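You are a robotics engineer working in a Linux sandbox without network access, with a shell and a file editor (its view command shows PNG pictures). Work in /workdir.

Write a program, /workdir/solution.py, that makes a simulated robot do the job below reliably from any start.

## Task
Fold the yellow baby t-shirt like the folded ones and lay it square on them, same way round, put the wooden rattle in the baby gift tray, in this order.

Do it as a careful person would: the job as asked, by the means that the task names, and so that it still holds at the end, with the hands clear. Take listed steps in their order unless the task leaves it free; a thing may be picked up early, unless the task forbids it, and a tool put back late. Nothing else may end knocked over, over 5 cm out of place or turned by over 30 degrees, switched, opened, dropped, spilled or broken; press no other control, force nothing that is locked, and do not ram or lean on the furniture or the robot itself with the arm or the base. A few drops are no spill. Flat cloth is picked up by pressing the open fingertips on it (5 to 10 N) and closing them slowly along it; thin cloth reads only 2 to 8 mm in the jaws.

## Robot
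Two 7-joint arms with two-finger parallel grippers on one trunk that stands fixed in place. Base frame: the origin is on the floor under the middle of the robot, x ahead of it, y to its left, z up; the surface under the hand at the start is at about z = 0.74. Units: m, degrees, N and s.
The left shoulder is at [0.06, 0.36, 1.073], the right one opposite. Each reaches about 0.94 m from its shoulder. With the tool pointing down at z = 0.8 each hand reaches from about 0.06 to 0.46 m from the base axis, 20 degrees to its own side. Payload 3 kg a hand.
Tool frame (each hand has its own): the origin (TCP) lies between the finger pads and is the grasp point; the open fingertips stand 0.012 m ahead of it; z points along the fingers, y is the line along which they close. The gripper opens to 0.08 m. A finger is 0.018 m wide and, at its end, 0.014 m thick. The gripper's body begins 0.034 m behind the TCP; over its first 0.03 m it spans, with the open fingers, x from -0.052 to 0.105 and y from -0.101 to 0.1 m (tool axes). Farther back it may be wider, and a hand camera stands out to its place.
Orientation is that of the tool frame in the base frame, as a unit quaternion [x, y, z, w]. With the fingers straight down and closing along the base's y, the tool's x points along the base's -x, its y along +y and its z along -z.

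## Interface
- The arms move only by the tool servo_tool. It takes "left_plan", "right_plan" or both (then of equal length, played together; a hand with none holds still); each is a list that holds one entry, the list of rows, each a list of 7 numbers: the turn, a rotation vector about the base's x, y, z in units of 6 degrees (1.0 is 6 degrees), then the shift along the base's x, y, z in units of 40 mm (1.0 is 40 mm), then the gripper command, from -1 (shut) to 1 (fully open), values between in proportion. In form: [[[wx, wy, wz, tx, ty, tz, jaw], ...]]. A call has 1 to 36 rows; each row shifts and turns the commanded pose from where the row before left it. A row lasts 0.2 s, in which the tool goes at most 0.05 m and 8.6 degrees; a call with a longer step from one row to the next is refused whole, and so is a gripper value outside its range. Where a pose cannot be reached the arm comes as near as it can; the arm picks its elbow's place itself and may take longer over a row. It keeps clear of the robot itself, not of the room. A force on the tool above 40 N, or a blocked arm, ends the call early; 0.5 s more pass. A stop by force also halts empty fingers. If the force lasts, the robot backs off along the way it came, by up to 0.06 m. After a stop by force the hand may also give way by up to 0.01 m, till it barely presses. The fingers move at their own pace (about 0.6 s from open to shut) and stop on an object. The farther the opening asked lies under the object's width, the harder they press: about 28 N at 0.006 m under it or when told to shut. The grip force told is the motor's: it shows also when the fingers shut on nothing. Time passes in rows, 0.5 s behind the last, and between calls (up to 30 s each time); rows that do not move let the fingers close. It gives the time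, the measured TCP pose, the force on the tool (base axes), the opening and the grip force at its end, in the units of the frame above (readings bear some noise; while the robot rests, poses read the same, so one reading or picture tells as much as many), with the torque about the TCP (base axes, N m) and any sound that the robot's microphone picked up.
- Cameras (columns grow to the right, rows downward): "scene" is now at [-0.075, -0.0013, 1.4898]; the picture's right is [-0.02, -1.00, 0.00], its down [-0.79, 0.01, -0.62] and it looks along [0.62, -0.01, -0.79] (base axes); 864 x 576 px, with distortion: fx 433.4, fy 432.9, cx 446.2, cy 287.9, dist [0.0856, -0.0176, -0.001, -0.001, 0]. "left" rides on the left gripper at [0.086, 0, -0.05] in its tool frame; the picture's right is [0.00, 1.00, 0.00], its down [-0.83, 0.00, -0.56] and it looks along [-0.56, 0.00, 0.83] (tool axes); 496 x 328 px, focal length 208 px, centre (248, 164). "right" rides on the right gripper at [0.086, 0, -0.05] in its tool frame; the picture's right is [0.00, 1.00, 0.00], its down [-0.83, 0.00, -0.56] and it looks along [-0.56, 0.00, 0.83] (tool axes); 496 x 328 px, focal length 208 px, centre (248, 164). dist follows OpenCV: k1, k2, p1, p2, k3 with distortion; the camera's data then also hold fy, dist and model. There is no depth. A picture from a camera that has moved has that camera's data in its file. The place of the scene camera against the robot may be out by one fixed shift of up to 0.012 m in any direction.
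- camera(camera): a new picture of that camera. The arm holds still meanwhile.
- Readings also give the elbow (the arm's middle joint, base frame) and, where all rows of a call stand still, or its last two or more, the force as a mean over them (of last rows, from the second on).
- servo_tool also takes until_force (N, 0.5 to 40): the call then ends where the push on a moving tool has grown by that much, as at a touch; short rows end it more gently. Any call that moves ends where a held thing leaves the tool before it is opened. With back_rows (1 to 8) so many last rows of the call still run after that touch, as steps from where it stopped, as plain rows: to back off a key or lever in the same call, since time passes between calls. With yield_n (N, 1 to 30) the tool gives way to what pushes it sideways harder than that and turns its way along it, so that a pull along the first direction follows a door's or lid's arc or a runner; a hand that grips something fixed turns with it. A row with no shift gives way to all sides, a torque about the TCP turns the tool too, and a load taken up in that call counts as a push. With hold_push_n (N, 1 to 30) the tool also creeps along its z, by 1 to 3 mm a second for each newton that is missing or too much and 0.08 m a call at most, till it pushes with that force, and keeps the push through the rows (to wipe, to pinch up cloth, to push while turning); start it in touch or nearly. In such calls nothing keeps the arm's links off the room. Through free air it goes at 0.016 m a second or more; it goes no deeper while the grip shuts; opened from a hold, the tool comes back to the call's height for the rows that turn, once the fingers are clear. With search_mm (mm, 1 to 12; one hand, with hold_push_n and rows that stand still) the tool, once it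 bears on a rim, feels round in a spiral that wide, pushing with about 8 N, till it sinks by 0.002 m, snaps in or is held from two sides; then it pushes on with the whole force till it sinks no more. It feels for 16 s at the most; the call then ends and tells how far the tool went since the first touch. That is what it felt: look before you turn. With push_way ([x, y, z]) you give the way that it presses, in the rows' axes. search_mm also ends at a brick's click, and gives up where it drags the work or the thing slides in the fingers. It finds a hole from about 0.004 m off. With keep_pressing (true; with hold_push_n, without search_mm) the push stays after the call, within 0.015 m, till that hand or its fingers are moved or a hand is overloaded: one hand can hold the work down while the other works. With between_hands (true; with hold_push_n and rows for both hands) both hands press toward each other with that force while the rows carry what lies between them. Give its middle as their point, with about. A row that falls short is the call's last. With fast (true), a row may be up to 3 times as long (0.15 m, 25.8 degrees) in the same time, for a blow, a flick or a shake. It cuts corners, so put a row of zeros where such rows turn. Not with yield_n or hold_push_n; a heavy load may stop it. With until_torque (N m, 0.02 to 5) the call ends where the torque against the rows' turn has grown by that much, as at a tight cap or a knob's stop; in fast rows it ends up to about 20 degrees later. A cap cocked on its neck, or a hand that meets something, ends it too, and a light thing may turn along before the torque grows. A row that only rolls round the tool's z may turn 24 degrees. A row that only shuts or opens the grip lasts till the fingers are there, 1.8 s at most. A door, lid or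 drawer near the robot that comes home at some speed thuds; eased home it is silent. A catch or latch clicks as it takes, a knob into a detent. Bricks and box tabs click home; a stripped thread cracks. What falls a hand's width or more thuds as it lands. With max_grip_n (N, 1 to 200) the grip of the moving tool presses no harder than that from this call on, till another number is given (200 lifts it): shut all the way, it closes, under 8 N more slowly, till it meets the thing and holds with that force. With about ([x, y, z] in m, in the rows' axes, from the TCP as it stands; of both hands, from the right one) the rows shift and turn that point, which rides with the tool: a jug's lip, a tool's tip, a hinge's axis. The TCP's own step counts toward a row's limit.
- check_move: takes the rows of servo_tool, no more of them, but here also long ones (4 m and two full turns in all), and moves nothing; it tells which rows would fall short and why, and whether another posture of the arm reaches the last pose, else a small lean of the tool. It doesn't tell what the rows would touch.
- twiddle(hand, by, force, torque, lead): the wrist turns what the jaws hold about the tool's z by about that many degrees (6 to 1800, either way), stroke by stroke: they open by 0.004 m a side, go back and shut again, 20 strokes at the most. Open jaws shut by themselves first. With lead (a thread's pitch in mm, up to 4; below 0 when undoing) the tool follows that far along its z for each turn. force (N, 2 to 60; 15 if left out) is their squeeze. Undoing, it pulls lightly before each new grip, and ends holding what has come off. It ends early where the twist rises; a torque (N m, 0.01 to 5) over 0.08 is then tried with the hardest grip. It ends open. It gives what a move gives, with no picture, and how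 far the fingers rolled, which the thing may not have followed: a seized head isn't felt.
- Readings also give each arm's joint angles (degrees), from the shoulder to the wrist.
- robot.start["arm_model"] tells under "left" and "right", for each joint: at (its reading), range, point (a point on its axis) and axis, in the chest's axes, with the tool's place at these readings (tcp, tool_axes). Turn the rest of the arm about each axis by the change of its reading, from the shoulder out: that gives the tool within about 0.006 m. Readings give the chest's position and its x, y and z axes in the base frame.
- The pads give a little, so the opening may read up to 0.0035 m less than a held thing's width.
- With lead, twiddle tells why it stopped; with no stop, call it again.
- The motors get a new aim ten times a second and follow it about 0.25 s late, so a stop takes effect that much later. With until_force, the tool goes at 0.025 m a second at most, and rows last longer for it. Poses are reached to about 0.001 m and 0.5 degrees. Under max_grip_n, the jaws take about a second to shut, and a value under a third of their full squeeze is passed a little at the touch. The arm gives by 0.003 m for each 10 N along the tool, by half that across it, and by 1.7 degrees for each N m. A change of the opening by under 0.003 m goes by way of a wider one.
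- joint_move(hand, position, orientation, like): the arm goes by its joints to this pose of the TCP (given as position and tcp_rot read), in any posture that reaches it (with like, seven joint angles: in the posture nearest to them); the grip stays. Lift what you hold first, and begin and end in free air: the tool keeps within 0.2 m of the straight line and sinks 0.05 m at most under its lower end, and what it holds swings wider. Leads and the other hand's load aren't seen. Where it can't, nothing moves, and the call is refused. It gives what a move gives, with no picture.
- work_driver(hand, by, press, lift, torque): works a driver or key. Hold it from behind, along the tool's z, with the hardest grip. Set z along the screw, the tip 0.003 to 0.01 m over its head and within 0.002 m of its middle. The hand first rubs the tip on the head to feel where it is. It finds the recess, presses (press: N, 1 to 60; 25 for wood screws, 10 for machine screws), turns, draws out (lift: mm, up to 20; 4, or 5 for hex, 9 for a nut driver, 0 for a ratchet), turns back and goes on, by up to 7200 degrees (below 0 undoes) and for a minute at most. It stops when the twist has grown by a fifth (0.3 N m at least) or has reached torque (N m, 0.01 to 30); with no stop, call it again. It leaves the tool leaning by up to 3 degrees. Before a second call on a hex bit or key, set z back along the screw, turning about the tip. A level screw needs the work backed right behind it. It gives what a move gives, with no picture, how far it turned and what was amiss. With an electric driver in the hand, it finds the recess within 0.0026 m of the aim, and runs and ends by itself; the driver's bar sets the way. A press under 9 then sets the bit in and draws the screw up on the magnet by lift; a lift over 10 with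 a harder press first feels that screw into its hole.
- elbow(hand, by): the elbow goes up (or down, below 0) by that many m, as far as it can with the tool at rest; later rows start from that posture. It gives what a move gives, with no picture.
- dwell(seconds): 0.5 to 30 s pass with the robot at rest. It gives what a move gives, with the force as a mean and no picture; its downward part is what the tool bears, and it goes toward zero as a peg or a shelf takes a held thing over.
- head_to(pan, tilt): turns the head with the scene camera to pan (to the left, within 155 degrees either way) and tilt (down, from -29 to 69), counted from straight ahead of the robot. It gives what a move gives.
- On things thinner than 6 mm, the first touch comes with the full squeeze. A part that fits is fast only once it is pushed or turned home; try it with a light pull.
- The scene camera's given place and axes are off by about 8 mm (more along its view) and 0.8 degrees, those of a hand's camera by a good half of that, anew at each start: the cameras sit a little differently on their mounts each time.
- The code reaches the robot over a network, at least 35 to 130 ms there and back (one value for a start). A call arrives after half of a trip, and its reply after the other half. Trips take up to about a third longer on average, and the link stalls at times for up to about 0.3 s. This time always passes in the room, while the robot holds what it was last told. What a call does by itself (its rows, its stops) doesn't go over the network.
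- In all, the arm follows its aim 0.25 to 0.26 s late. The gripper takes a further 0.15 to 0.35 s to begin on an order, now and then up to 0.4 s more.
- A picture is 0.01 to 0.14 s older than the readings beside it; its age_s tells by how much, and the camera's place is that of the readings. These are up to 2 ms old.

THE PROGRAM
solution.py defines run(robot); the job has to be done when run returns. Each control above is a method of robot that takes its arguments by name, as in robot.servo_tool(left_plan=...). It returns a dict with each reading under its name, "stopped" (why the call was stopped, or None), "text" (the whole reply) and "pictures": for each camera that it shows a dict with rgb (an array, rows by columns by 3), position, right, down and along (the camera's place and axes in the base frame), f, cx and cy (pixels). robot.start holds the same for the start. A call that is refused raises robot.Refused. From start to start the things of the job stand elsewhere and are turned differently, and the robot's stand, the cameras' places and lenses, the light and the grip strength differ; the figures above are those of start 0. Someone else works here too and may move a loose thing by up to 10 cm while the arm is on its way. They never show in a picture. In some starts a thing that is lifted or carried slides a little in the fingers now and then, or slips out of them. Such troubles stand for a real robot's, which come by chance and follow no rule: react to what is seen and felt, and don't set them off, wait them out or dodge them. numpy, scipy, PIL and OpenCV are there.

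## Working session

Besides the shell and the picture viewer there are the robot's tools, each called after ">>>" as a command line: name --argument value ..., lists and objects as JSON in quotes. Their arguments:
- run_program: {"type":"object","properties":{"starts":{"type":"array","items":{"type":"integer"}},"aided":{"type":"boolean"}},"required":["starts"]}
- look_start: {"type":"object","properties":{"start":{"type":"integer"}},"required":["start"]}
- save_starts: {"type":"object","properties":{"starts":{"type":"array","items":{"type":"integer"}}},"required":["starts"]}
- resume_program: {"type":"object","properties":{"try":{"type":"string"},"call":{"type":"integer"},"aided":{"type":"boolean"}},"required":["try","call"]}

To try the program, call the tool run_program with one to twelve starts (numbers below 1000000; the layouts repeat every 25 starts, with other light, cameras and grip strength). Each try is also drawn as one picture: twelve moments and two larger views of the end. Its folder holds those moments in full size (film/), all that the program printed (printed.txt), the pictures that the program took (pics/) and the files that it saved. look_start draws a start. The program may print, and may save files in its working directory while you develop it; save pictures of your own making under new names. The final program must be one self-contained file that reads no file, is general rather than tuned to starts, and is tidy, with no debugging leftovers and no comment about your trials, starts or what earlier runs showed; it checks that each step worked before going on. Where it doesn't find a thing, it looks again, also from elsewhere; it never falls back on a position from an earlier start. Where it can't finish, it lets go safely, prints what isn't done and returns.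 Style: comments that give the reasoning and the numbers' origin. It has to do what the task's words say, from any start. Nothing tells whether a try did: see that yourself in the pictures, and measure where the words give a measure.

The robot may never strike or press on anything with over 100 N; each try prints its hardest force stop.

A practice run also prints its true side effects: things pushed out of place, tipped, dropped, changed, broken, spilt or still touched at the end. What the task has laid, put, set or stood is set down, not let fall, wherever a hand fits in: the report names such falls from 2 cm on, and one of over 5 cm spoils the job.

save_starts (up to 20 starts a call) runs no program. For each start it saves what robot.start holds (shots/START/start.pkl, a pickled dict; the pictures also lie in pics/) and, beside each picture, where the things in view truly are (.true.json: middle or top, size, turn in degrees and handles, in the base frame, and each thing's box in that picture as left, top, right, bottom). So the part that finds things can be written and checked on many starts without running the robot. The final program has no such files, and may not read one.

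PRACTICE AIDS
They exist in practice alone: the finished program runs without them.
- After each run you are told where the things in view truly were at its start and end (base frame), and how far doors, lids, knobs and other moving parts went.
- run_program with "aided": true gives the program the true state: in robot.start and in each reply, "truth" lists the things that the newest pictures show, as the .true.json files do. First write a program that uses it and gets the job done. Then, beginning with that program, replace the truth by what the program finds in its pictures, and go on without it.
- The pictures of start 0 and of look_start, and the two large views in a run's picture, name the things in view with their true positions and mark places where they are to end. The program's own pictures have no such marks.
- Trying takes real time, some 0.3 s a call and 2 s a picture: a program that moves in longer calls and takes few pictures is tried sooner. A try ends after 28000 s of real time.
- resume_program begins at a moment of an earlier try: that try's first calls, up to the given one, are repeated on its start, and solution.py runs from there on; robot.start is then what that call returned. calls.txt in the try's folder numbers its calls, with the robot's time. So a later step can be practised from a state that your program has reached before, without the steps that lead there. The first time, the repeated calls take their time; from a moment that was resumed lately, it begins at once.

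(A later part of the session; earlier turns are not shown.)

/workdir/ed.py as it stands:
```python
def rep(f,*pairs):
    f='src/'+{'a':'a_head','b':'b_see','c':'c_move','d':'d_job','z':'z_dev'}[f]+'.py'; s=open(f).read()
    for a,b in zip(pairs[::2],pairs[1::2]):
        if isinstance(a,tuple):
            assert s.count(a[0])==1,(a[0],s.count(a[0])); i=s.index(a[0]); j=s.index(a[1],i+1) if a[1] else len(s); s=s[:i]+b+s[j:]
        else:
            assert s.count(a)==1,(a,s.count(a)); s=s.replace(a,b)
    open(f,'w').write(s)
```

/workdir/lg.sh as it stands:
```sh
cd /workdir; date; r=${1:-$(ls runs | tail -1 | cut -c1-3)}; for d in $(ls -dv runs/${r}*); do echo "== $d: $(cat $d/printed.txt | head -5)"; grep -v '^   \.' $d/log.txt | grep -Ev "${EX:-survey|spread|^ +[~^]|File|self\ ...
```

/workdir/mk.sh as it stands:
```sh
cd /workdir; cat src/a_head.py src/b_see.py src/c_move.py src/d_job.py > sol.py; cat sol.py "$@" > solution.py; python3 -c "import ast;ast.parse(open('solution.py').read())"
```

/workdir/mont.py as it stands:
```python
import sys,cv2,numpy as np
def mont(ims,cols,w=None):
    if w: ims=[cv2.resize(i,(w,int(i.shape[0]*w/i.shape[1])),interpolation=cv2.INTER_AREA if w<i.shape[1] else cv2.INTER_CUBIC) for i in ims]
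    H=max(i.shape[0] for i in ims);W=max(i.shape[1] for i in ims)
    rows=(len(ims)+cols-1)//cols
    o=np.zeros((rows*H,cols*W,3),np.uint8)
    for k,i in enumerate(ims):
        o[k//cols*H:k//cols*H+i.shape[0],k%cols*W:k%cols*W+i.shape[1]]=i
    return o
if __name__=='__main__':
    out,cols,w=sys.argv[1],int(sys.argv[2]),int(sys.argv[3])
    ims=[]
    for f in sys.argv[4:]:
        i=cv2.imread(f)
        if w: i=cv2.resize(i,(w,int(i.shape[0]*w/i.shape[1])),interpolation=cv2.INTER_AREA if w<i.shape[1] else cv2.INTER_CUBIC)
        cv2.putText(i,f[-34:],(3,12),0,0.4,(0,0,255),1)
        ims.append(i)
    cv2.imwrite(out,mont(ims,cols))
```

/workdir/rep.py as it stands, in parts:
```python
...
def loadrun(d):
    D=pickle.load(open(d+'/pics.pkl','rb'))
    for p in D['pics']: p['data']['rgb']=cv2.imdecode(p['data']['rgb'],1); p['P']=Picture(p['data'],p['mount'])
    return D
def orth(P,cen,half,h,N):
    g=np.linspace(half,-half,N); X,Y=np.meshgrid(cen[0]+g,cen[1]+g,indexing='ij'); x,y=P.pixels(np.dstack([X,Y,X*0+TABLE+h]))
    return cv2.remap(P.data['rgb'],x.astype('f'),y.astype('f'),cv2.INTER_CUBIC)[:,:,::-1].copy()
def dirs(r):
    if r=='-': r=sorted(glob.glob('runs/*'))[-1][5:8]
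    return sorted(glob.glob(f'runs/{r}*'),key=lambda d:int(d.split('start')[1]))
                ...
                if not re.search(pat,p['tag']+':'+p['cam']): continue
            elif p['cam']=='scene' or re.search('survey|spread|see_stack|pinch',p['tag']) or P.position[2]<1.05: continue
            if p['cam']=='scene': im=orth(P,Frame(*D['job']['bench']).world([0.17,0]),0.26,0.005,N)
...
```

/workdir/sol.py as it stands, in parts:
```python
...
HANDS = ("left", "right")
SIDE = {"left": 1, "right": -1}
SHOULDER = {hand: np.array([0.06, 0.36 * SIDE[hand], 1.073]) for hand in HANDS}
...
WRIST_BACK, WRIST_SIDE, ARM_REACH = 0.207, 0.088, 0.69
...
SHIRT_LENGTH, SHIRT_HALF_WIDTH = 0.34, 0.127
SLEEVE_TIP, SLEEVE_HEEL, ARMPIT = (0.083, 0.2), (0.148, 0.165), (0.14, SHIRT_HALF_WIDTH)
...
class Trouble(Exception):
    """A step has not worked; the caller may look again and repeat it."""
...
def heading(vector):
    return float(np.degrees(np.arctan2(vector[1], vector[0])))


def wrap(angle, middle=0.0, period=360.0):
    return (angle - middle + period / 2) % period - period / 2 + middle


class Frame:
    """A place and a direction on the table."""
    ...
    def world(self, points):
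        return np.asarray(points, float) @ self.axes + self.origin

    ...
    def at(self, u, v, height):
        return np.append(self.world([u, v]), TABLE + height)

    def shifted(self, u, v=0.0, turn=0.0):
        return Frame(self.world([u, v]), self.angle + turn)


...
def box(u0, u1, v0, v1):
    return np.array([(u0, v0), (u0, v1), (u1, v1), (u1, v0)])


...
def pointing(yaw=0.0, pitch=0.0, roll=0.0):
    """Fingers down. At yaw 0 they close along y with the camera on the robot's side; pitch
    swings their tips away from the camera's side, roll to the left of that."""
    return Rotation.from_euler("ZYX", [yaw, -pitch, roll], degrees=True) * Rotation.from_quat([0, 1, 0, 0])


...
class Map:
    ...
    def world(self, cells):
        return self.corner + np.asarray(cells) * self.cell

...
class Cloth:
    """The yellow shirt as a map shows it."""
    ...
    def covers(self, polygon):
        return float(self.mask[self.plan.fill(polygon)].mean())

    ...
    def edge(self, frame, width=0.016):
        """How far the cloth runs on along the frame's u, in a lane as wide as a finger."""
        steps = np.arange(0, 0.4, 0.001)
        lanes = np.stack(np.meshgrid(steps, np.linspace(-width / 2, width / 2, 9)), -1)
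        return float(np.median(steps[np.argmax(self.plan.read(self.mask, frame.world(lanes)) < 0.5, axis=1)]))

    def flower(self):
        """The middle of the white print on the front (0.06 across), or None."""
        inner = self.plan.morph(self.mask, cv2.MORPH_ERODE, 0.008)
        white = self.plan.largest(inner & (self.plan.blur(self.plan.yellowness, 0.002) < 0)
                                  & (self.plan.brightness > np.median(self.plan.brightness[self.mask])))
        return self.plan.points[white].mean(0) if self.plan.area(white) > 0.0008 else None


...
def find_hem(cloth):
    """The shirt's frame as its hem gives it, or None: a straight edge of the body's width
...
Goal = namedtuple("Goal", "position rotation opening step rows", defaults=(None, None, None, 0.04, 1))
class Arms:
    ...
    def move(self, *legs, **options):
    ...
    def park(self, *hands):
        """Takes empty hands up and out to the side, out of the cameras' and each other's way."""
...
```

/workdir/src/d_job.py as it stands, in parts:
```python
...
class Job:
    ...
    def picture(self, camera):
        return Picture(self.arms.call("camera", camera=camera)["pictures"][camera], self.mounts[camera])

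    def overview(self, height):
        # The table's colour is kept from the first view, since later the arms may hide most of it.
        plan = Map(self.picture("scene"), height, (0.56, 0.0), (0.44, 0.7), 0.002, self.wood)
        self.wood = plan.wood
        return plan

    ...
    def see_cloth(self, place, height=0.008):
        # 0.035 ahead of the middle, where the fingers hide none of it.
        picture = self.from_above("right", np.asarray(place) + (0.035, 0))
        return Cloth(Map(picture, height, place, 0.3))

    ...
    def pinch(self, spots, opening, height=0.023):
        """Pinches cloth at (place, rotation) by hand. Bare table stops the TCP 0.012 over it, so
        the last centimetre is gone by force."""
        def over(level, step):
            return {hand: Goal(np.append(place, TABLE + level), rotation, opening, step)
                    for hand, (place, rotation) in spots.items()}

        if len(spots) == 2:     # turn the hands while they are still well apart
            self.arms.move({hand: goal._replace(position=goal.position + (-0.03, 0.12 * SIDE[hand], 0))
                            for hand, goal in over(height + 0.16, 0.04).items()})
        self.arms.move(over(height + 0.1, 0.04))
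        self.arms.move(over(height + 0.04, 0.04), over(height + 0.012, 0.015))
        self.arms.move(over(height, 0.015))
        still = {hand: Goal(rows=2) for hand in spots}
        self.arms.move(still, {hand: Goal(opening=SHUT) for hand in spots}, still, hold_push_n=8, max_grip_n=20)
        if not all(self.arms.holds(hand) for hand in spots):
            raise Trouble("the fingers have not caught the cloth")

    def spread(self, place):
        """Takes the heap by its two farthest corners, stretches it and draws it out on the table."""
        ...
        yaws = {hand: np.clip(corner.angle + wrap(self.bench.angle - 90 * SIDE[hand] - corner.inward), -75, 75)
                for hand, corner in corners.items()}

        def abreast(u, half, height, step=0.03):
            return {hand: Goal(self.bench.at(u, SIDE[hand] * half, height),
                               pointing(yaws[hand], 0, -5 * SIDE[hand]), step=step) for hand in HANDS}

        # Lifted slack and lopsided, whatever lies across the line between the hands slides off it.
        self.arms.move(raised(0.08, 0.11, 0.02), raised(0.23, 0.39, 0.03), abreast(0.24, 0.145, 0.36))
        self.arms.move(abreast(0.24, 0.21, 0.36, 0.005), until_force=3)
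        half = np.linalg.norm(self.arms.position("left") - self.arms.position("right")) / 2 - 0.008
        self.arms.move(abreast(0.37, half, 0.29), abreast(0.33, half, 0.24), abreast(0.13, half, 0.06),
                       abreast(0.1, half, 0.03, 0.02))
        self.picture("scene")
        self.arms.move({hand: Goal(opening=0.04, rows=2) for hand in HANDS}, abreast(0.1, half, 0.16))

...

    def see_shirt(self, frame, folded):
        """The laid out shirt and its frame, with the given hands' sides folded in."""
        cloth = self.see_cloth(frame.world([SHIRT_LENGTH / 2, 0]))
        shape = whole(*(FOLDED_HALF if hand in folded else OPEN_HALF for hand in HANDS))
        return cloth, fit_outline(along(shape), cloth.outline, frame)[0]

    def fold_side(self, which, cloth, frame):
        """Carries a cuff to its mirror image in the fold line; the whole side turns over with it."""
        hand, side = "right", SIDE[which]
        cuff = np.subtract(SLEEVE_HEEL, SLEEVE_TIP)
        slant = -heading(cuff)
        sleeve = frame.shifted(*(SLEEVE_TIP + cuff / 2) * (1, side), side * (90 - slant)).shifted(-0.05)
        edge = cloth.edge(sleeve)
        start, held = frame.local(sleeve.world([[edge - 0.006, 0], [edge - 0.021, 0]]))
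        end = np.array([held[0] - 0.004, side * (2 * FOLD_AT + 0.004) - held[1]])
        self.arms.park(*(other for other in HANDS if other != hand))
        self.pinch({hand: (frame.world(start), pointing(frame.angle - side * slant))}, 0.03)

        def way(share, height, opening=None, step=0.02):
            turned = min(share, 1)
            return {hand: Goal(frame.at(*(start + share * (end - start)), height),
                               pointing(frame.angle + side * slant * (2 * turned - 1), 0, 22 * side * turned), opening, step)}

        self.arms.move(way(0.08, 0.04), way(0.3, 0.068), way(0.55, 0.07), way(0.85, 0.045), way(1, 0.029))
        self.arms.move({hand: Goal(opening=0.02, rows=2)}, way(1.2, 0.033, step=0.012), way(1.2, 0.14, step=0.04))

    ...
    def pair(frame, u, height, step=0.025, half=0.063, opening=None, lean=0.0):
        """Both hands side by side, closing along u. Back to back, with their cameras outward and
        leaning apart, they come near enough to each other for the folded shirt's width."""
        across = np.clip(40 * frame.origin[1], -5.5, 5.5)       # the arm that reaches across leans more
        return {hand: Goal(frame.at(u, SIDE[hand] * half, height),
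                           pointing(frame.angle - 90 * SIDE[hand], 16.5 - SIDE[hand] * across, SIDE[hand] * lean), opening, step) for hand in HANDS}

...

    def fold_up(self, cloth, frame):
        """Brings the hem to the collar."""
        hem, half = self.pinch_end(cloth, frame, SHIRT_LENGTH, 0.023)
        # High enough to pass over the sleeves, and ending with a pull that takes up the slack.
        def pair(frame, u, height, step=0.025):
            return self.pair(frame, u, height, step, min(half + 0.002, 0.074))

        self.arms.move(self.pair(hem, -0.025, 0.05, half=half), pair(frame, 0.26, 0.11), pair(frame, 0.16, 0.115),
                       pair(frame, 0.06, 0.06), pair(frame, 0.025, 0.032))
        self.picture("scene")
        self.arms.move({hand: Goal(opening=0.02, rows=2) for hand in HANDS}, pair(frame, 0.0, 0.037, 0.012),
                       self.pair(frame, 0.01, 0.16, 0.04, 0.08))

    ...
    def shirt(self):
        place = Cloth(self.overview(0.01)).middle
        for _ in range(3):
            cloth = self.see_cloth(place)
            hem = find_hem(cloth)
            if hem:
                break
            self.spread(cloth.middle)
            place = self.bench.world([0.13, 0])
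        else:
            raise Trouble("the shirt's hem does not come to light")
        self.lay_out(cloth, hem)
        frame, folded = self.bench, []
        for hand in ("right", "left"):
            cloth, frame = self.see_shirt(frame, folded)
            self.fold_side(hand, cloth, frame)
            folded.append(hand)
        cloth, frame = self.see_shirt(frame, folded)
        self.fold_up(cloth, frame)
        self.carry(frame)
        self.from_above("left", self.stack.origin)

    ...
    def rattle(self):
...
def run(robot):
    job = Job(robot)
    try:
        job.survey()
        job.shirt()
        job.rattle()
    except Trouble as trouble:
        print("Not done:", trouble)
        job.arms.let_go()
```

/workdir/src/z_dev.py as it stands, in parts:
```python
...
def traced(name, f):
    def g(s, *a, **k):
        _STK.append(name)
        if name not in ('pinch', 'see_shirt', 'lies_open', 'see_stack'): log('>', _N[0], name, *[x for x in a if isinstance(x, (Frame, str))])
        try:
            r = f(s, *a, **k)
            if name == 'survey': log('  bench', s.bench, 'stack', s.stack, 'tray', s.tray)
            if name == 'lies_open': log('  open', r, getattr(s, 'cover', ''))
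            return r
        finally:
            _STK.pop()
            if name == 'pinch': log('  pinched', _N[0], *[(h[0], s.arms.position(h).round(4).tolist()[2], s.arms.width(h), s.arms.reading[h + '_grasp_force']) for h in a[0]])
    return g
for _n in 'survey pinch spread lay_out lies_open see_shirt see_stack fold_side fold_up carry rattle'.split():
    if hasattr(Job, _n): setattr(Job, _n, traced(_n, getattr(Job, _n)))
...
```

>>> run_program --starts '[0,2,5,7,8,11]' --aided true

```text
start 0: the program ran to its end; ended at 186 s after 114 calls; force stops 0; side effects: none; picture: runs/029_start0/film.png
truly, at the start (base frame, m): yellow baby t-shirt middle [0.489, -0.143, 0.761], its own corners (two of the hem, then the upper outer ends) [[0.415, -0.211, 0.742], [0.467, -0.204, 0.761], [0.567, -0.237, 0.743], [0.467, -0.045, 0.741]], the middle of its top edge [0.569, -0.186, 0.748], 26% lying open; wooden rattle middle [0.734, 0.141, 0.76], turned -70.0 degrees; tray top [0.482, 0.197, 0.745], turned -91.0 degrees; folded baby t-shirt middle [0.537, 0.195, 0.775], turned -90.0 degrees; long lavender rose middle [0.696, 0.368, 0.754], turned 180.0 degrees; folded baby t-shirt middle [0.537, 0.194, 0.755], turned -91.0 degrees; short lavender rose middle [0.574, 0.412, 0.754], turned 0.0 degrees; long lavender rose middle [0.696, 0.457, 0.754], turned 180.0 degrees; baby gift tray middle [0.482, 0.197, 0.751], turned -91.0 degrees; handle peg middle [0.565, -0.531, 0.771], turned -90.0 degrees; short lavender rose middle [0.574, 0.502, 0.754], turned 0.0 degrees; peg block middle [0.565, -0.555, 0.757], turned -90.0 degrees; handle peg middle [0.565, -0.579, 0.771], turned -90.0 degrees; short divider middle [0.675, -0.555, 0.768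], turned 0.0 degrees; long divider middle [0.75, -0.519, 0.768], turned 0.0 degrees; short lavender rose middle [0.575, 0.562, 0.754], turned 0.0 degrees
truly, at the end (base frame, m): yellow baby t-shirt middle [0.373, -0.188, 0.746], its own corners (two of the hem, then the upper outer ends) [[0.532, -0.066, 0.75], [0.522, -0.316, 0.75], [0.329, -0.382, 0.749], [0.342, 0.007, 0.741]], the middle of its top edge [0.371, -0.188, 0.754], 70% lying open; wooden rattle middle [0.734, 0.141, 0.76], turned -70.0 degrees; tray top [0.482, 0.197, 0.745], turned -91.0 degrees; long lavender rose middle [0.696, 0.457, 0.754], turned 180.0 degrees; long lavender rose middle [0.696, 0.368, 0.754], turned 180.0 degrees; eight-sided vase middle [0.55, 0.74, 0.84], turned -68.0 degrees; handle peg middle [0.565, -0.531, 0.771], turned -90.0 degrees; short lavender rose middle [0.574, 0.502, 0.754], turned 0.0 degrees; short lavender rose middle [0.575, 0.562, 0.754], turned 0.0 degrees; short lavender rose middle [0.574, 0.412, 0.754], turned 0.0 degrees; stem grid middle [0.392, 0.74, 0.774], turned -68.0 degrees; short lavender rose middle [0.575, 0.622, 0.754], turned 0.0 degrees; peg block middle [0.565, -0.555, 0.757], turned -90.0 degrees; folded baby t-shirt middle [0.537, 0.195, 0.775], turned -90.0 degrees; folded baby t-shirt middle [0.537, 0.194, 0.755], turned -91.0 degrees; baby gift tray middle [0.482, 0.197, 0.751], turned -91.0 degrees

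start 2: the program ran to its end; ended at 211 s after 119 calls; force stops 0; side effects: none; picture: runs/029_start2/film.png
truly, at the start (base frame, m): yellow baby t-shirt middle [0.453, 0.011, 0.761], its own corners (two of the hem, then the upper outer ends) [[0.389, -0.066, 0.742], [0.44, -0.053, 0.761], [0.544, -0.071, 0.743], [0.418, 0.105, 0.741]], the middle of its top edge [0.539, -0.02, 0.748], 26% lying open; wooden rattle middle [0.784, 0.337, 0.76], turned -87.0 degrees; tray top [0.482, 0.29, 0.745], turned -82.0 degrees; long lavender rose middle [0.646, 0.518, 0.754], turned 180.0 degrees; folded baby t-shirt middle [0.536, 0.296, 0.775], turned -81.0 degrees; long lavender rose middle [0.646, 0.607, 0.754], turned 180.0 degrees; folded baby t-shirt middle [0.538, 0.302, 0.755], turned -82.0 degrees; baby gift tray middle [0.482, 0.29, 0.751], turned -82.0 degrees; short lavender rose middle [0.524, 0.562, 0.754], turned 0.0 degrees; short lavender rose middle [0.524, 0.652, 0.754], turned 0.0 degrees; short lavender rose middle [0.524, 0.712, 0.754], turned 0.0 degrees
truly, at the end (base frame, m): yellow baby t-shirt middle [0.552, -0.082, 0.746], its own corners (two of the hem, then the upper outer ends) [[0.725, 0.026, 0.746], [0.688, -0.225, 0.751], [0.476, -0.264, 0.753], [0.514, 0.12, 0.75]], the middle of its top edge [0.561, -0.086, 0.762], 73% lying open; wooden rattle middle [0.784, 0.337, 0.76], turned -87.0 degrees; tray top [0.482, 0.29, 0.745], turned -82.0 degrees; long divider middle [0.7, -0.369, 0.768], turned 0.0 degrees; long lavender rose middle [0.646, 0.518, 0.754], turned 180.0 degrees; long lavender rose middle [0.646, 0.607, 0.754], turned 180.0 degrees; divider stand middle [0.7, -0.405, 0.749], turned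 0.0 degrees; short divider middle [0.775, -0.405, 0.768], turned 0.0 degrees; short divider middle [0.625, -0.405, 0.768], turned 0.0 degrees; short lavender rose middle [0.524, 0.562, 0.754], turned 0.0 degrees; handle peg middle [0.515, -0.381, 0.771], turned -90.0 degrees; short divider middle [0.7, -0.441, 0.768], turned 0.0 degrees; folded baby t-shirt middle [0.536, 0.296, 0.775], turned -81.0 degrees; folded baby t-shirt middle [0.538, 0.302, 0.755], turned -82.0 degrees; peg block middle [0.515, -0.405, 0.757], turned -90.0 degrees; short lavender rose middle [0.524, 0.652, 0.754], turned 0.0 degrees

start 5: the program ran to its end; ended at 79 s after 46 calls; force stops 0; side effects: bg tee is still touched; picture: runs/029_start5/film.png
truly, at the start (base frame, m): yellow baby t-shirt middle [0.516, -0.098, 0.762], its own corners (two of the hem, then the upper outer ends) [[0.433, -0.16, 0.742], [0.488, -0.157, 0.76], [0.585, -0.201, 0.743], [0.505, 0.001, 0.755]], the middle of its top edge [0.591, -0.153, 0.749], 26% lying open; wooden rattle middle [0.8, 0.051, 0.76], turned 61.0 degrees; tray top [0.47, 0.103, 0.745], turned -70.0 degrees; folded baby t-shirt middle [0.522, 0.121, 0.775], turned -69.0 degrees; short lavender rose middle [0.524, 0.362, 0.754], turned 0.0 degrees; folded baby t-shirt middle [0.522, 0.127, 0.755], turned -70.0 degrees; long lavender rose middle [0.646, 0.318, 0.754], turned 180.0 degrees; handle peg middle [0.515, -0.581, 0.771], turned -90.0 degrees; baby gift tray middle [0.47, 0.103, 0.751], turned -70.0 degrees; long lavender rose middle [0.646, 0.407, 0.754], turned 180.0 degrees; short lavender rose middle [0.524, 0.452, 0.754], turned 0.0 degrees; short divider middle [0.625, -0.605, 0.768], turned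 0.0 degrees; peg block middle [0.515, -0.605, 0.757], turned -90.0 degrees; handle peg middle [0.515, -0.629, 0.771], turned -90.0 degrees; long divider middle [0.7, -0.569, 0.768], turned 0.0 degrees; short lavender rose middle [0.525, 0.512, 0.754], turned 0.0 degrees
truly, at the end (base frame, m): yellow baby t-shirt middle [0.427, -0.284, 0.745], its own corners (two of the hem, then the upper outer ends) [[0.565, -0.118, 0.75], [0.614, -0.37, 0.75], [0.393, -0.493, 0.751], [0.351, -0.118, 0.759]], the middle of its top edge [0.339, -0.319, 0.744], 86% lying open; wooden rattle middle [0.8, 0.051, 0.76], turned 61.0 degrees; tray top [0.47, 0.103, 0.745], turned -70.0 degrees; eight-sided vase middle [0.5, 0.69, 0.84], turned -68.0 degrees; long lavender rose middle [0.646, 0.407, 0.754], turned 180.0 degrees; short lavender rose middle [0.525, 0.512, 0.754], turned 0.0 degrees; short lavender rose middle [0.524, 0.452, 0.754], turned 0.0 degrees; short lavender rose middle [0.525, 0.572, 0.754], turned 0.0 degrees; long lavender rose middle [0.646, 0.318, 0.754], turned 180.0 degrees; stem grid middle [0.342, 0.69, 0.774], turned -68.0 degrees; short lavender rose middle [0.524, 0.362, 0.754], turned 0.0 degrees; handle peg middle [0.515, -0.581, 0.771], turned -90.0 degrees; peg block middle [0.515, -0.605, 0.757], turned -90.0 degrees; bow collar middle [0.68, 0.69, 0.755], turned 90.0 degrees; baby gift tray middle [0.47, 0.103, 0.751], turned -70.0 degrees

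start 7: the program ran to its end; ended at 79 s after 46 calls; force stops 0; side effects: none; picture: runs/029_start7/film.png
truly, at the start (base frame, m): yellow baby t-shirt middle [0.407, -0.243, 0.761], its own corners (two of the hem, then the upper outer ends) [[0.346, -0.323, 0.742], [0.397, -0.307, 0.761], [0.501, -0.322, 0.743], [0.369, -0.151, 0.741]], the middle of its top edge [0.494, -0.271, 0.748], 27% lying open; wooden rattle middle [0.759, 0.045, 0.76], turned 145.0 degrees; tray top [0.451, 0.044, 0.745], turned -87.0 degrees; short lavender rose middle [0.524, 0.262, 0.754], turned 0.0 degrees; folded baby t-shirt middle [0.506, 0.045, 0.775], turned -87.0 degrees; long lavender rose middle [0.646, 0.218, 0.754], turned 180.0 degrees; folded baby t-shirt middle [0.508, 0.047, 0.755], turned -88.0 degrees; short lavender rose middle [0.524, 0.352, 0.754], turned 0.0 degrees; long lavender rose middle [0.646, 0.307, 0.754], turned 180.0 degrees; baby gift tray middle [0.451, 0.044, 0.751], turned -87.0 degrees; short lavender rose middle [0.524, 0.412, 0.754], turned 0.0 degrees; short lavender rose middle [0.524, 0.472, 0.754], turned 0.0 degrees
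truly, at the end (base frame, m): yellow baby t-shirt middle [0.441, -0.344, 0.746], its own corners (two of the hem, then the upper outer ends) [[0.563, -0.168, 0.744], [0.635, -0.42, 0.748], [0.466, -0.511, 0.766], [0.369, -0.191, 0.76]], the middle of its top edge [0.354, -0.375, 0.752], 81% lying open; wooden rattle middle [0.759, 0.045, 0.76], turned 145.0 degrees; tray top [0.451, 0.044, 0.745], turned -87.0 degrees; eight-sided vase middle [0.5, 0.59, 0.84], turned -67.0 degrees; stem grid middle [0.342, 0.59, 0.774], turned -67.0 degrees; short lavender rose middle [0.524, 0.472, 0.754], turned 0.0 degrees; short lavender rose middle [0.524, 0.412, 0.754], turned 0.0 degrees; long lavender rose middle [0.646, 0.307, 0.754], turned 180.0 degrees; short lavender rose middle [0.524, 0.352, 0.754], turned 0.0 degrees; bow collar middle [0.68, 0.59, 0.755], turned 90.0 degrees; long lavender rose middle [0.646, 0.218, 0.754], turned 180.0 degrees; short lavender rose middle [0.524, 0.262, 0.754], turned 0.0 degrees

start 8: the program ran to its end; ended at 82 s after 48 calls; force stops 0; side effects: none; picture: runs/029_start8/film.png
truly, at the start (base frame, m): yellow baby t-shirt middle [0.508, -0.05, 0.761], its own corners (two of the hem, then the upper outer ends) [[0.429, -0.112, 0.742], [0.482, -0.11, 0.761], [0.579, -0.151, 0.743], [0.496, 0.049, 0.741]], the middle of its top edge [0.585, -0.101, 0.748], 27% lying open; wooden rattle middle [0.76, 0.211, 0.76], turned -73.0 degrees; tray top [0.44, 0.212, 0.745], turned -104.0 degrees; long lavender rose middle [0.646, 0.418, 0.754], turned 180.0 degrees; short lavender rose middle [0.524, 0.462, 0.754], turned 0.0 degrees; folded baby t-shirt middle [0.492, 0.198, 0.775], turned -103.0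 degrees; long lavender rose middle [0.646, 0.507, 0.754], turned 180.0 degrees; short lavender rose middle [0.524, 0.552, 0.754], turned 0.0 degrees; folded baby t-shirt middle [0.492, 0.19, 0.755], turned -104.0 degrees; long divider middle [0.7, -0.469, 0.768], turned 0.0 degrees; handle peg middle [0.515, -0.481, 0.771], turned -90.0 degrees; baby gift tray middle [0.44, 0.212, 0.751], turned -104.0 degrees; short lavender rose middle [0.524, 0.612, 0.754], turned 0.0 degrees; short divider middle [0.625, -0.505, 0.768], turned 0.0 degrees; peg block middle [0.515, -0.505, 0.757], turned -90.0 degrees; divider stand middle [0.7, -0.505, 0.749], turned 0.0 degrees
truly, at the end (base frame, m): yellow baby t-shirt middle [0.37, -0.193, 0.747], its own corners (two of the hem, then the upper outer ends) [[0.482, -0.032, 0.751], [0.537, -0.285, 0.748], [0.378, -0.382, 0.753], [0.343, -0.016, 0.743]], the middle of its top edge [0.372, -0.203, 0.747], 66% lying open; wooden rattle middle [0.76, 0.211, 0.76], turned -73.0 degrees; tray top [0.44, 0.212, 0.745], turned -104.0 degrees; folded baby t-shirt middle [0.492, 0.198, 0.775], turned -103.0 degrees; baby gift tray middle [0.44, 0.212, 0.751], turned -104.0 degrees; folded baby t-shirt middle [0.492, 0.19, 0.755], turned -104.0 degrees; divider stand middle [0.7, -0.505, 0.749], turned 0.0 degrees

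start 11: the program ran to its end; ended at 232 s after 118 calls; force stops 0; side effects: none; picture: runs/029_start11/film.png
truly, at the start (base frame, m): yellow baby t-shirt middle [0.514, -0.185, 0.761], its own corners (two of the hem, then the upper outer ends) [[0.451, -0.263, 0.742], [0.502, -0.249, 0.761], [0.606, -0.266, 0.743], [0.478, -0.092, 0.741]], the middle of its top edge [0.6, -0.215, 0.748], 27% lying open; wooden rattle middle [0.744, 0.128, 0.76], turned -97.0 degrees; tray top [0.474, 0.055, 0.745], turned -92.0 degrees; long lavender rose middle [0.696, 0.268, 0.754], turned 180.0 degrees; short lavender rose middle [0.574, 0.312, 0.754], turned 0.0 degrees; long lavender rose middle [0.696, 0.357, 0.754], turned 180.0 degrees; short lavender rose middle [0.574, 0.402, 0.754], turned 0.0 degrees; folded baby t-shirt middle [0.528, 0.052, 0.775], turned -92.0 degrees; folded baby t-shirt middle [0.528, 0.05, 0.755], turned -93.0 degrees; short lavender rose middle [0.574, 0.462, 0.754], turned 0.0 degrees; baby gift tray middle [0.474, 0.055, 0.751], turned -92.0 degrees; short lavender rose middle [0.574, 0.522, 0.754], turned 0.0 degrees; handle peg middle [0.565, -0.631, 0.771], turned -90.0 degrees; peg block middle [0.565, -0.655, 0.757], turned -90.0 degrees; handle peg middle [0.565, -0.679, 0.771], turned -90.0 degrees; short divider middle [0.675, -0.655, 0.768], turned 0.0 degrees
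truly, at the end (base frame, m): yellow baby t-shirt middle [0.404, -0.34, 0.746], its own corners (two of the hem, then the upper outer ends) [[0.5, -0.166, 0.743], [0.588, -0.405, 0.748], [0.413, -0.544, 0.75], [0.267, -0.2, 0.725]], the middle of its top edge [0.424, -0.336, 0.747], 67% lying open; wooden rattle middle [0.744, 0.128, 0.76], turned -97.0 degrees; tray top [0.474, 0.055, 0.745], turned -92.0 degrees; eight-sided vase middle [0.55, 0.64, 0.84], turned -67.0 degrees; stem grid middle [0.392, 0.64, 0.774], turned -67.0 degrees; long lavender rose middle [0.696, 0.357, 0.754], turned 180.0 degrees; handle peg middle [0.565, -0.631, 0.771], turned -90.0 degrees; folded baby t-shirt middle [0.528, 0.052, 0.775], turned -92.0 degrees; folded baby t-shirt middle [0.528, 0.05, 0.755], turned -93.0 degrees; short lavender rose middle [0.574, 0.522, 0.754], turned 0.0 degrees; short lavender rose middle [0.574, 0.462, 0.754], turned 0.0 degrees; baby gift tray middle [0.474, 0.055, 0.751], turned -92.0 degrees; peg block middle [0.565, -0.655, 0.757], turned -90.0 degrees; short lavender rose middle [0.574, 0.402, 0.754], turned 0.0 degrees; long lavender rose middle [0.696, 0.268, 0.754], turned 180.0 degrees; short divider middle [0.675, -0.655, 0.768], turned 0.0 degrees
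```

```bash
cd /workdir; bash lg.sh | grep -v -E 'true|bench|pinched 31'; cat > t8.py <<'E'
from rep import *
rows=[]
for d in dirs('-'):
    D=loadrun(d); b=Frame(*D['job']['bench']); ps=D['pics']; ims=[]
    for p in [p for p in ps if p['tag']=='spread' and p['cam']=='scene']+[p for p in ps if p['tag']=='' and p['cam']=='right'][1:3]:
        im=orth(p['P'],b.world([0.17,0]),0.23,0.008,240); ims.append(np.clip(im*(110/np.median(im[...,1])),0,255).astype(np.uint8))
    hs=[cv2.resize(p['data']['rgb'][168:328,148:348,::-1],(150,120),interpolation=cv2.INTER_AREA) for p in ps if 'held' in p['tag']]
    hs+= [np.zeros((120,150,3),np.uint8)]*(14-len(hs))
    rows.append(np.hstack([mont(ims,3),np.vstack([np.hstack(hs[0::2]),np.hstack(hs[1::2])])]))
cv2.imwrite('v/c.jpg',np.vstack(rows))
E
python3 t8.py
```

```text
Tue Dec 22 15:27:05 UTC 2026
== runs/029_start0: 
start 0
fold 0.12000000000000001 F(0.309,-0.180,-0.2)
h 0.027200000000000002
P -0.105 0.7552 0.0018 27.3 2.8 0.0018 27.8
P 0.105 0.7548 0.0001 21.8 2.6 0.0001 21.9
P -0.035 0.7558 0.0018 28.0 2.6 0.0018 27.9
P 0.035 0.7558 0.0021 28.0 2.8 0.002 28.5
P -0.07 0.7561 0.0019 28.0 2.8 0.0019 27.4
P 0.07 0.7557 0.0021 27.8 2.4 0.0021 28.3
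P 0 0.7553 0.0018 27.9 3.0 0.0018 27.9
END 114 real 444
== runs/029_start2: 
start 2
fold 0.113 F(0.324,-0.052,-7.2)
h 0.025000000000000022
P -0.105 0.7546 0.0022 6.3 3.4 0.0019 6.3
P 0.105 0.7545 0.0025 8.0 5.0 0.0024 6.6
P -0.035 0.7545 0.0024 8.3 3.2 0.0024 8.3
P 0.035 0.7546 0.003 10.0 3.7 0.003 9.5
P -0.07 0.7545 0.0027 7.5 5.7 0.0027 7.4
P 0.07 0.7545 0.0024 13.2 3.4 0.0024 13.0
P 0 0.7543 0.0029 7.1 5.9 0.0029 6.8
END 119 real 511
== runs/029_start5: 
start 5
fold 0.133 F(0.288,-0.293,7.9)
  pinched 43 ('r', 0.7572, 0.002, 17.4)
  TXT 46 right hand out of reach, approached as far as the arm can: row 1 (row 1: the arm would meet the robot's body; short by 0.032 m and 0.0 degrees)
TROUBLE 46  the right hand has not got to its goal
END 46 real 228
== runs/029_start7: 
start 7
fold 0.114 F(0.310,-0.377,15.5)
  pinched 43 ('r', 0.7573, 0.0025, 17.3)
  TXT 46 right hand out of reach, approached as far as the arm can: row 1 (row 1: joint 4 at its end (1 is at the shoulder); short by 0.02 m and 0.0 degrees)
TROUBLE 46  the right hand has not got to its goal
END 46 real 235
== runs/029_start8: 
start 8
fold 0.11200000000000002 F(0.309,-0.200,-0.6)
  pinched 44 ('l', 0.7595, 0.0047, 20.3) ('r', 0.7575, 0.0039, 21.5)
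  TXT 46 right hand out of reach, approached as far as the arm can: row 8 (row 8: joint 6, 7 at its end (1 is at the shoulder); short by 0.037 m and 0.0 degrees)
TROUBLE 46  the right hand has not got to its goal
  TXT 48 right hand out of reach, approached as far as the arm can: row 1 (row 1: joint 6, 7 at its end (1 is at the shoulder); short by 0.032 m and 0.0 degrees)
TROUBLE 48  the right hand has not got to its goal
END 48 real 232
== runs/029_start11: 
start 11
fold 0.114 F(0.307,-0.365,13.6)
  pinched 44 ('l', 0.758, 0.0054, 22.4) ('r', 0.7574, 0.0049, 21.7)
P -0.105 0.7545 0.0027 10.1 4.7 0.0027 9.9
P 0.105 0.7545 0.0032 9.2 4.5 0.0032 9.3
P -0.035 0.7547 0.0029 10.3 4.5 0.0029 9.4
P 0.035 0.7544 0.0026 8.7 5.4 0.0026 8.5
P -0.07 0.7545 0.0029 9.8 4.3 0.0029 9.4
P 0.07 0.7545 0.0046 5.2 4.0 0.0026 10.4
P 0 0.7546 0.0027 9.9 4.9 0.0026 10.0
END 118 real 587
```

View /workdir/v/c.jpg

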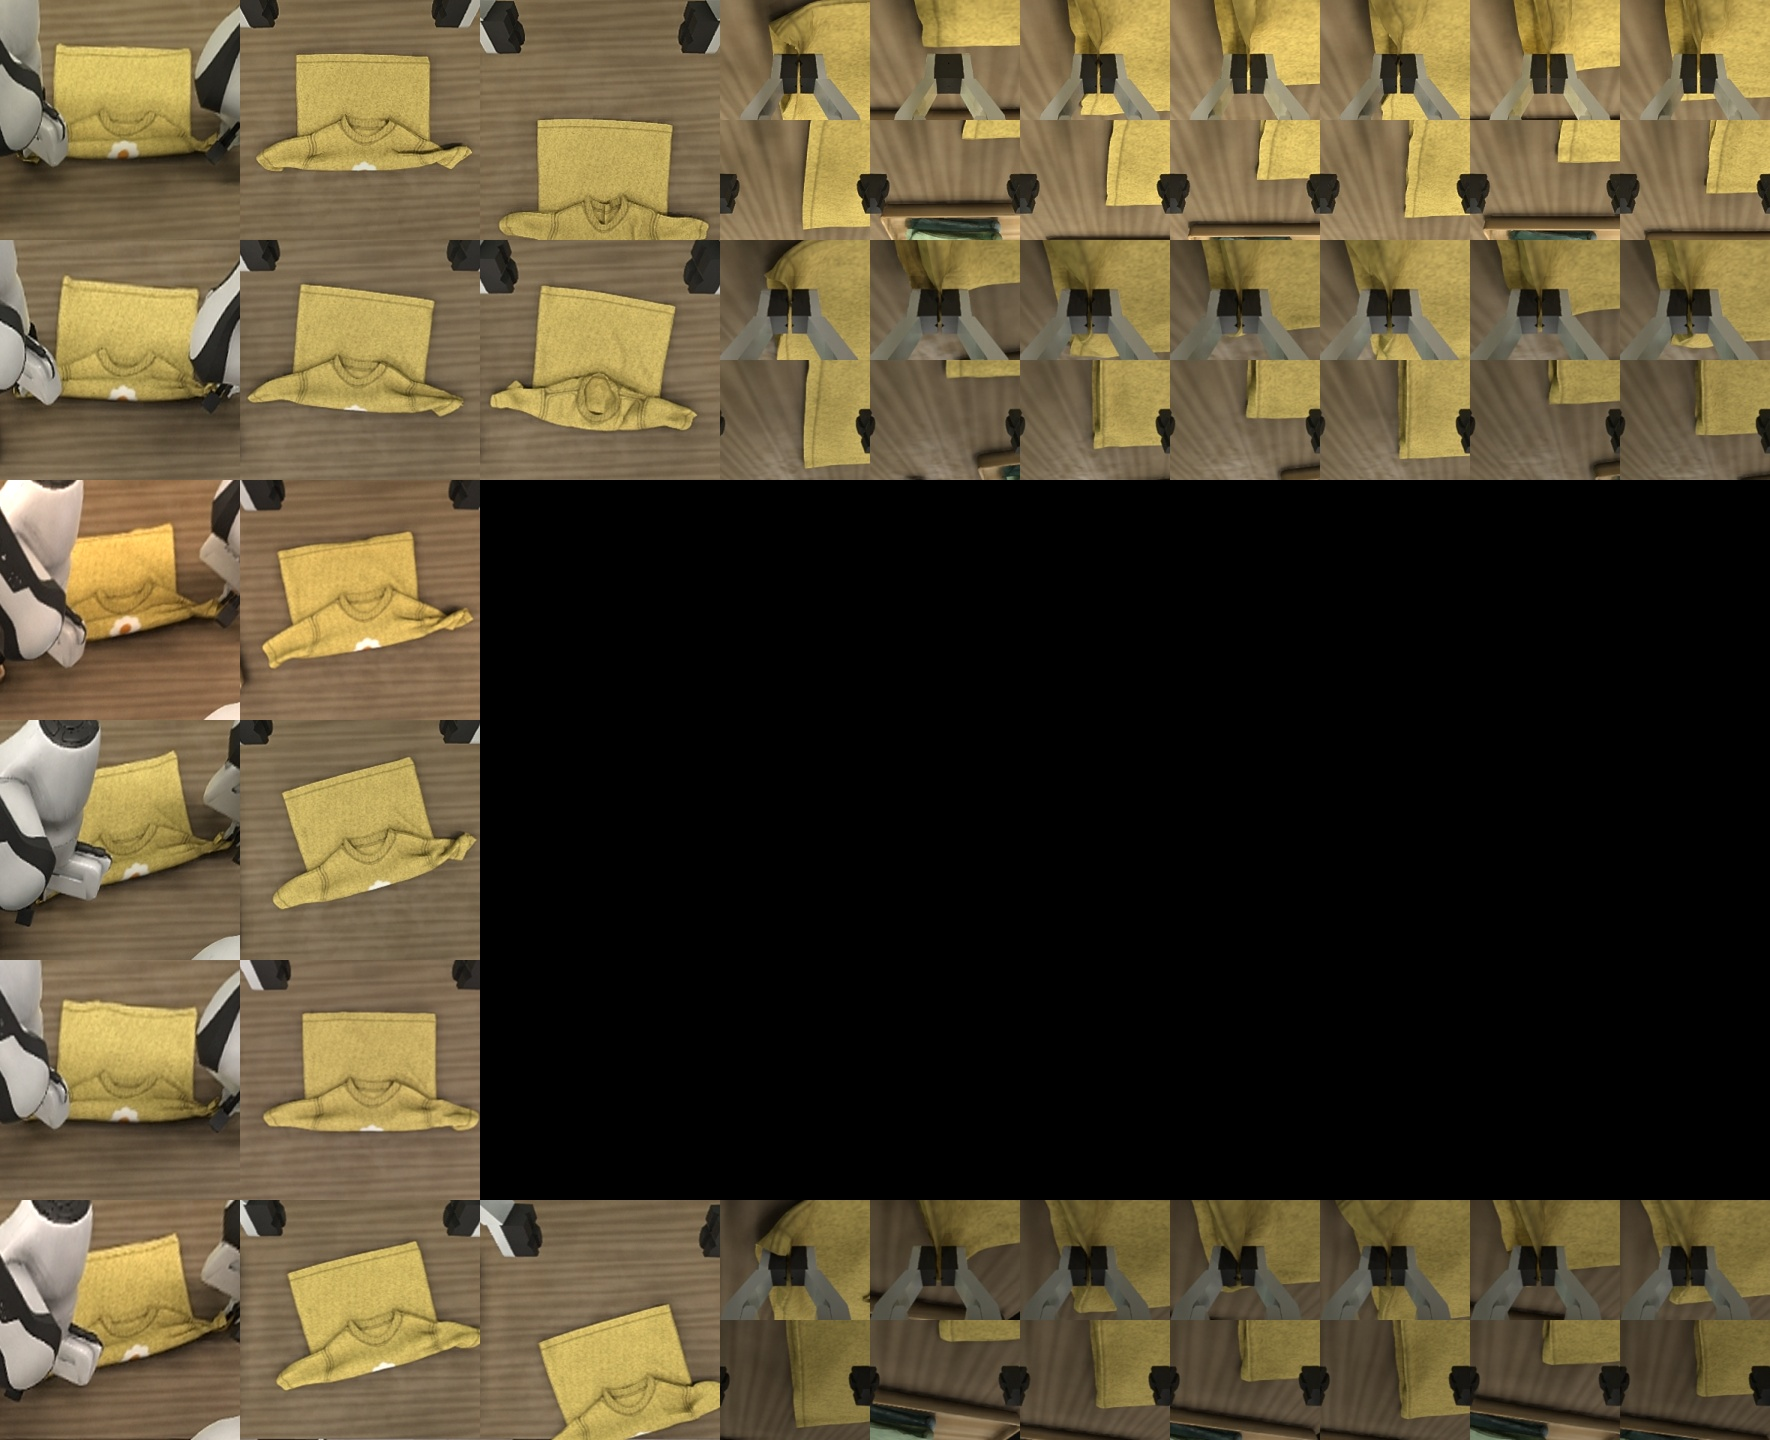

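```bash
cd /workdir; python3 - <<'E'
from ed import rep
rep('d','abreast(0.24, 0.145, 0.36))','abreast(0.14, 0.145, 0.36))','abreast(0.24, 0.21, 0.36, 0.005), until_force=3)','abreast(0.14, 0.21, 0.36, 0.005), until_force=3, max_grip_n=15)',
'max_grip_n=20','max_grip_n=7',
('        self.arms.move(abreast(0.37, half, 0.29)','    def see_shirt'),
'''        self.arms.move(abreast(0.03, half, 0.29), abreast(0.07, half, 0.24), abreast(0.27, half, 0.06),
                       abreast(0.3, half, 0.03, 0.02))
        self.arms.move({hand: Goal(opening=0.04, rows=2) for hand in HANDS}, abreast(0.3, half, 0.16))

    def turn_over(self, cloth, frame):
        """Takes the hem's corners and lays the shirt flat on the bench, on its other side."""
        hem, half = self.pinch_end(cloth, frame, SHIRT_LENGTH, 0.023)
        towards = self.bench if abs(wrap(frame.angle - self.bench.angle)) > 90 else self.bench.shifted(0.41, 0, 180)

        def pair(u, height, step=0.035):
            return self.pair(towards, u, height, step, half + 0.002)

        self.arms.move(self.pair(hem, -0.02, 0.06, half=half), pair(0.2, 0.24), pair(0.15, 0.37), pair(0.0, 0.37))
        self.picture("scene")
        self.arms.move(pair(-0.03, 0.34), pair(0.02, 0.28), pair(0.26, 0.06), pair(0.322, 0.024, 0.02))
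        self.arms.move({hand: Goal(opening=0.016, rows=2) for hand in HANDS}, pair(0.355, 0.021, 0.012), pair(0.34, 0.16))
        return towards

    @staticmethod
    def sleeve(frame, side):
        """The frame of a sleeve: the middle of its cuff, with u pointing out of it."""
        cuff = np.subtract(SLEEVE_HEEL, SLEEVE_TIP)
        return frame.shifted(*(SLEEVE_TIP + cuff / 2) * (1, side), side * (90 + heading(cuff)))

    def short_sleeves(self, cloth, frame):
        self.cover = [cloth.covers(self.sleeve(frame, side).world(box(-0.03, -0.004, -0.03, 0.03))) for side in (1, -1)]
        return [side for side in (1, -1) if cloth.covers(self.sleeve(frame, side).world(box(-0.03, -0.004, -0.03, 0.03))) < 0.75]

    def brush_out(self, sleeve):
        """Pushes a sleeve open that lies folded on top, with the fingertips just over the body's two layers."""
        hand = min(HANDS, key=lambda hand: np.linalg.norm(sleeve.origin - SHOULDER[hand][:2]))
        rotation = pointing(wrap(sleeve.angle, 0, 180))
        self.arms.park(*(other for other in HANDS if other != hand))
        self.arms.move({hand: Goal(sleeve.at(-0.11, 0, 0.12), rotation, 0.012)})
        self.arms.move({hand: Goal(sleeve.at(-0.11, 0, 0.03))})
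        self.arms.move({hand: Goal(sleeve.at(-0.105, 0, 0.018), step=0.01)}, {hand: Goal(sleeve.at(0.01, 0, 0.018), step=0.012)},
                       {hand: Goal(sleeve.at(0.01, 0, 0.12))})

    def flatten(self):
        place = Cloth(self.overview(0.01)).middle
        for _ in range(3):
            cloth = self.see_cloth(place)
            frame = find_hem(cloth)
            if frame:
                break
            self.spread(cloth.middle)
            place = self.bench.world([0.2, 0])
        else:
            raise Trouble("the shirt's hem does not come to light")
        for _ in range(5):
            cloth, frame = self.see_shirt(self.turn_over(cloth, frame), [])
            short = self.short_sleeves(cloth, frame)
            for side in short:
                self.brush_out(self.sleeve(frame, side))
            if short:
                cloth, frame = self.see_shirt(frame, [])
            if cloth.flower() is None and not self.short_sleeves(cloth, frame):
                return cloth, frame
        raise Trouble("the shirt does not come to lie open")

''',
'''self.arms.move({hand: Goal(opening=0.02, rows=2)}, way(1.2, 0.033, step=0.012), way(1.2, 0.14, step=0.04))''',
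'''self.arms.move({hand: Goal(opening=0.012, rows=2)}, way(1.2, low, step=0.012), way(1.2, 0.14, step=0.04))''',
'way(1, 0.029))','way(1, low + 0.002))',
'''        def way(share''','''        low = 0.025 if which == "right" else 0.029

        def way(share''','22 * side * turned','8 * side * turned',
('''        across = np.clip(''','    def fold_up'),
'''        way = 1 if abs(wrap(frame.angle)) < 90 else -1
        apart = np.degrees(np.arcsin((0.121 - half) / WRIST_BACK))
        across = np.clip(40 * frame.origin[1], -5, 5)       # the arm that reaches across leans more
        return {hand: Goal(frame.at(u, way * SIDE[hand] * half, height),
                           pointing(wrap(frame.angle, 0, 180) - 90 * SIDE[hand], max(apart - SIDE[hand] * across, 0), SIDE[hand] * lean),
                           opening, step) for hand in HANDS}

    def pinch_end(self, cloth, frame, u, height):
        """Pinches both corners of the far end, which lies about at u. Gives the frame of that end."""
        inside = frame.shifted(u - 0.025)
        left, right = (cloth.edge(inside.shifted(0, 0, turn)) for turn in (90, -90))
        inside, half = inside.shifted(-0.01, (left - right) / 2), max((left + right) / 2 - 0.014, 0.058)
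        spots, ends = {}, []
        for hand, goal in self.pair(inside, 0, 0, half=half).items():
            lane = Frame(goal.position, frame.angle)
            ends.append(cloth.edge(lane, 0.012))
            spots[hand] = lane.world([ends[-1] - 0.007, 0]), goal.rotation
        self.pinch(spots, 0.032, height)
        return inside.shifted(np.mean(ends)), half

''',
('        place = Cloth(self.overview(0.01)).middle\n        for _ in range(3):\n            cloth = self.see_cloth(place)\n            hem','        self.fold_up(cloth, frame)'),
'''        cloth, frame = self.flatten()
        folded = []
        for hand in ("right", "left"):
            self.fold_side(hand, cloth, frame)
            folded.append(hand)
            cloth, frame = self.see_shirt(frame, folded)
''','        job.rattle()\n','')
rep('z',"if name == 'lies_open'","if name == 'short_sleeves'","spread lay_out lies_open","spread turn_over short_sleeves brush_out")
E
bash mk.sh src/z_dev.py; sed -i "s/re.search('survey|spread|see_stack|pinch',p\['tag'\])/re.search('survey|spread|see_stack|pinch|rattle',p['tag']) or p['n']==22/" rep.py
```

```text
(no output)
```

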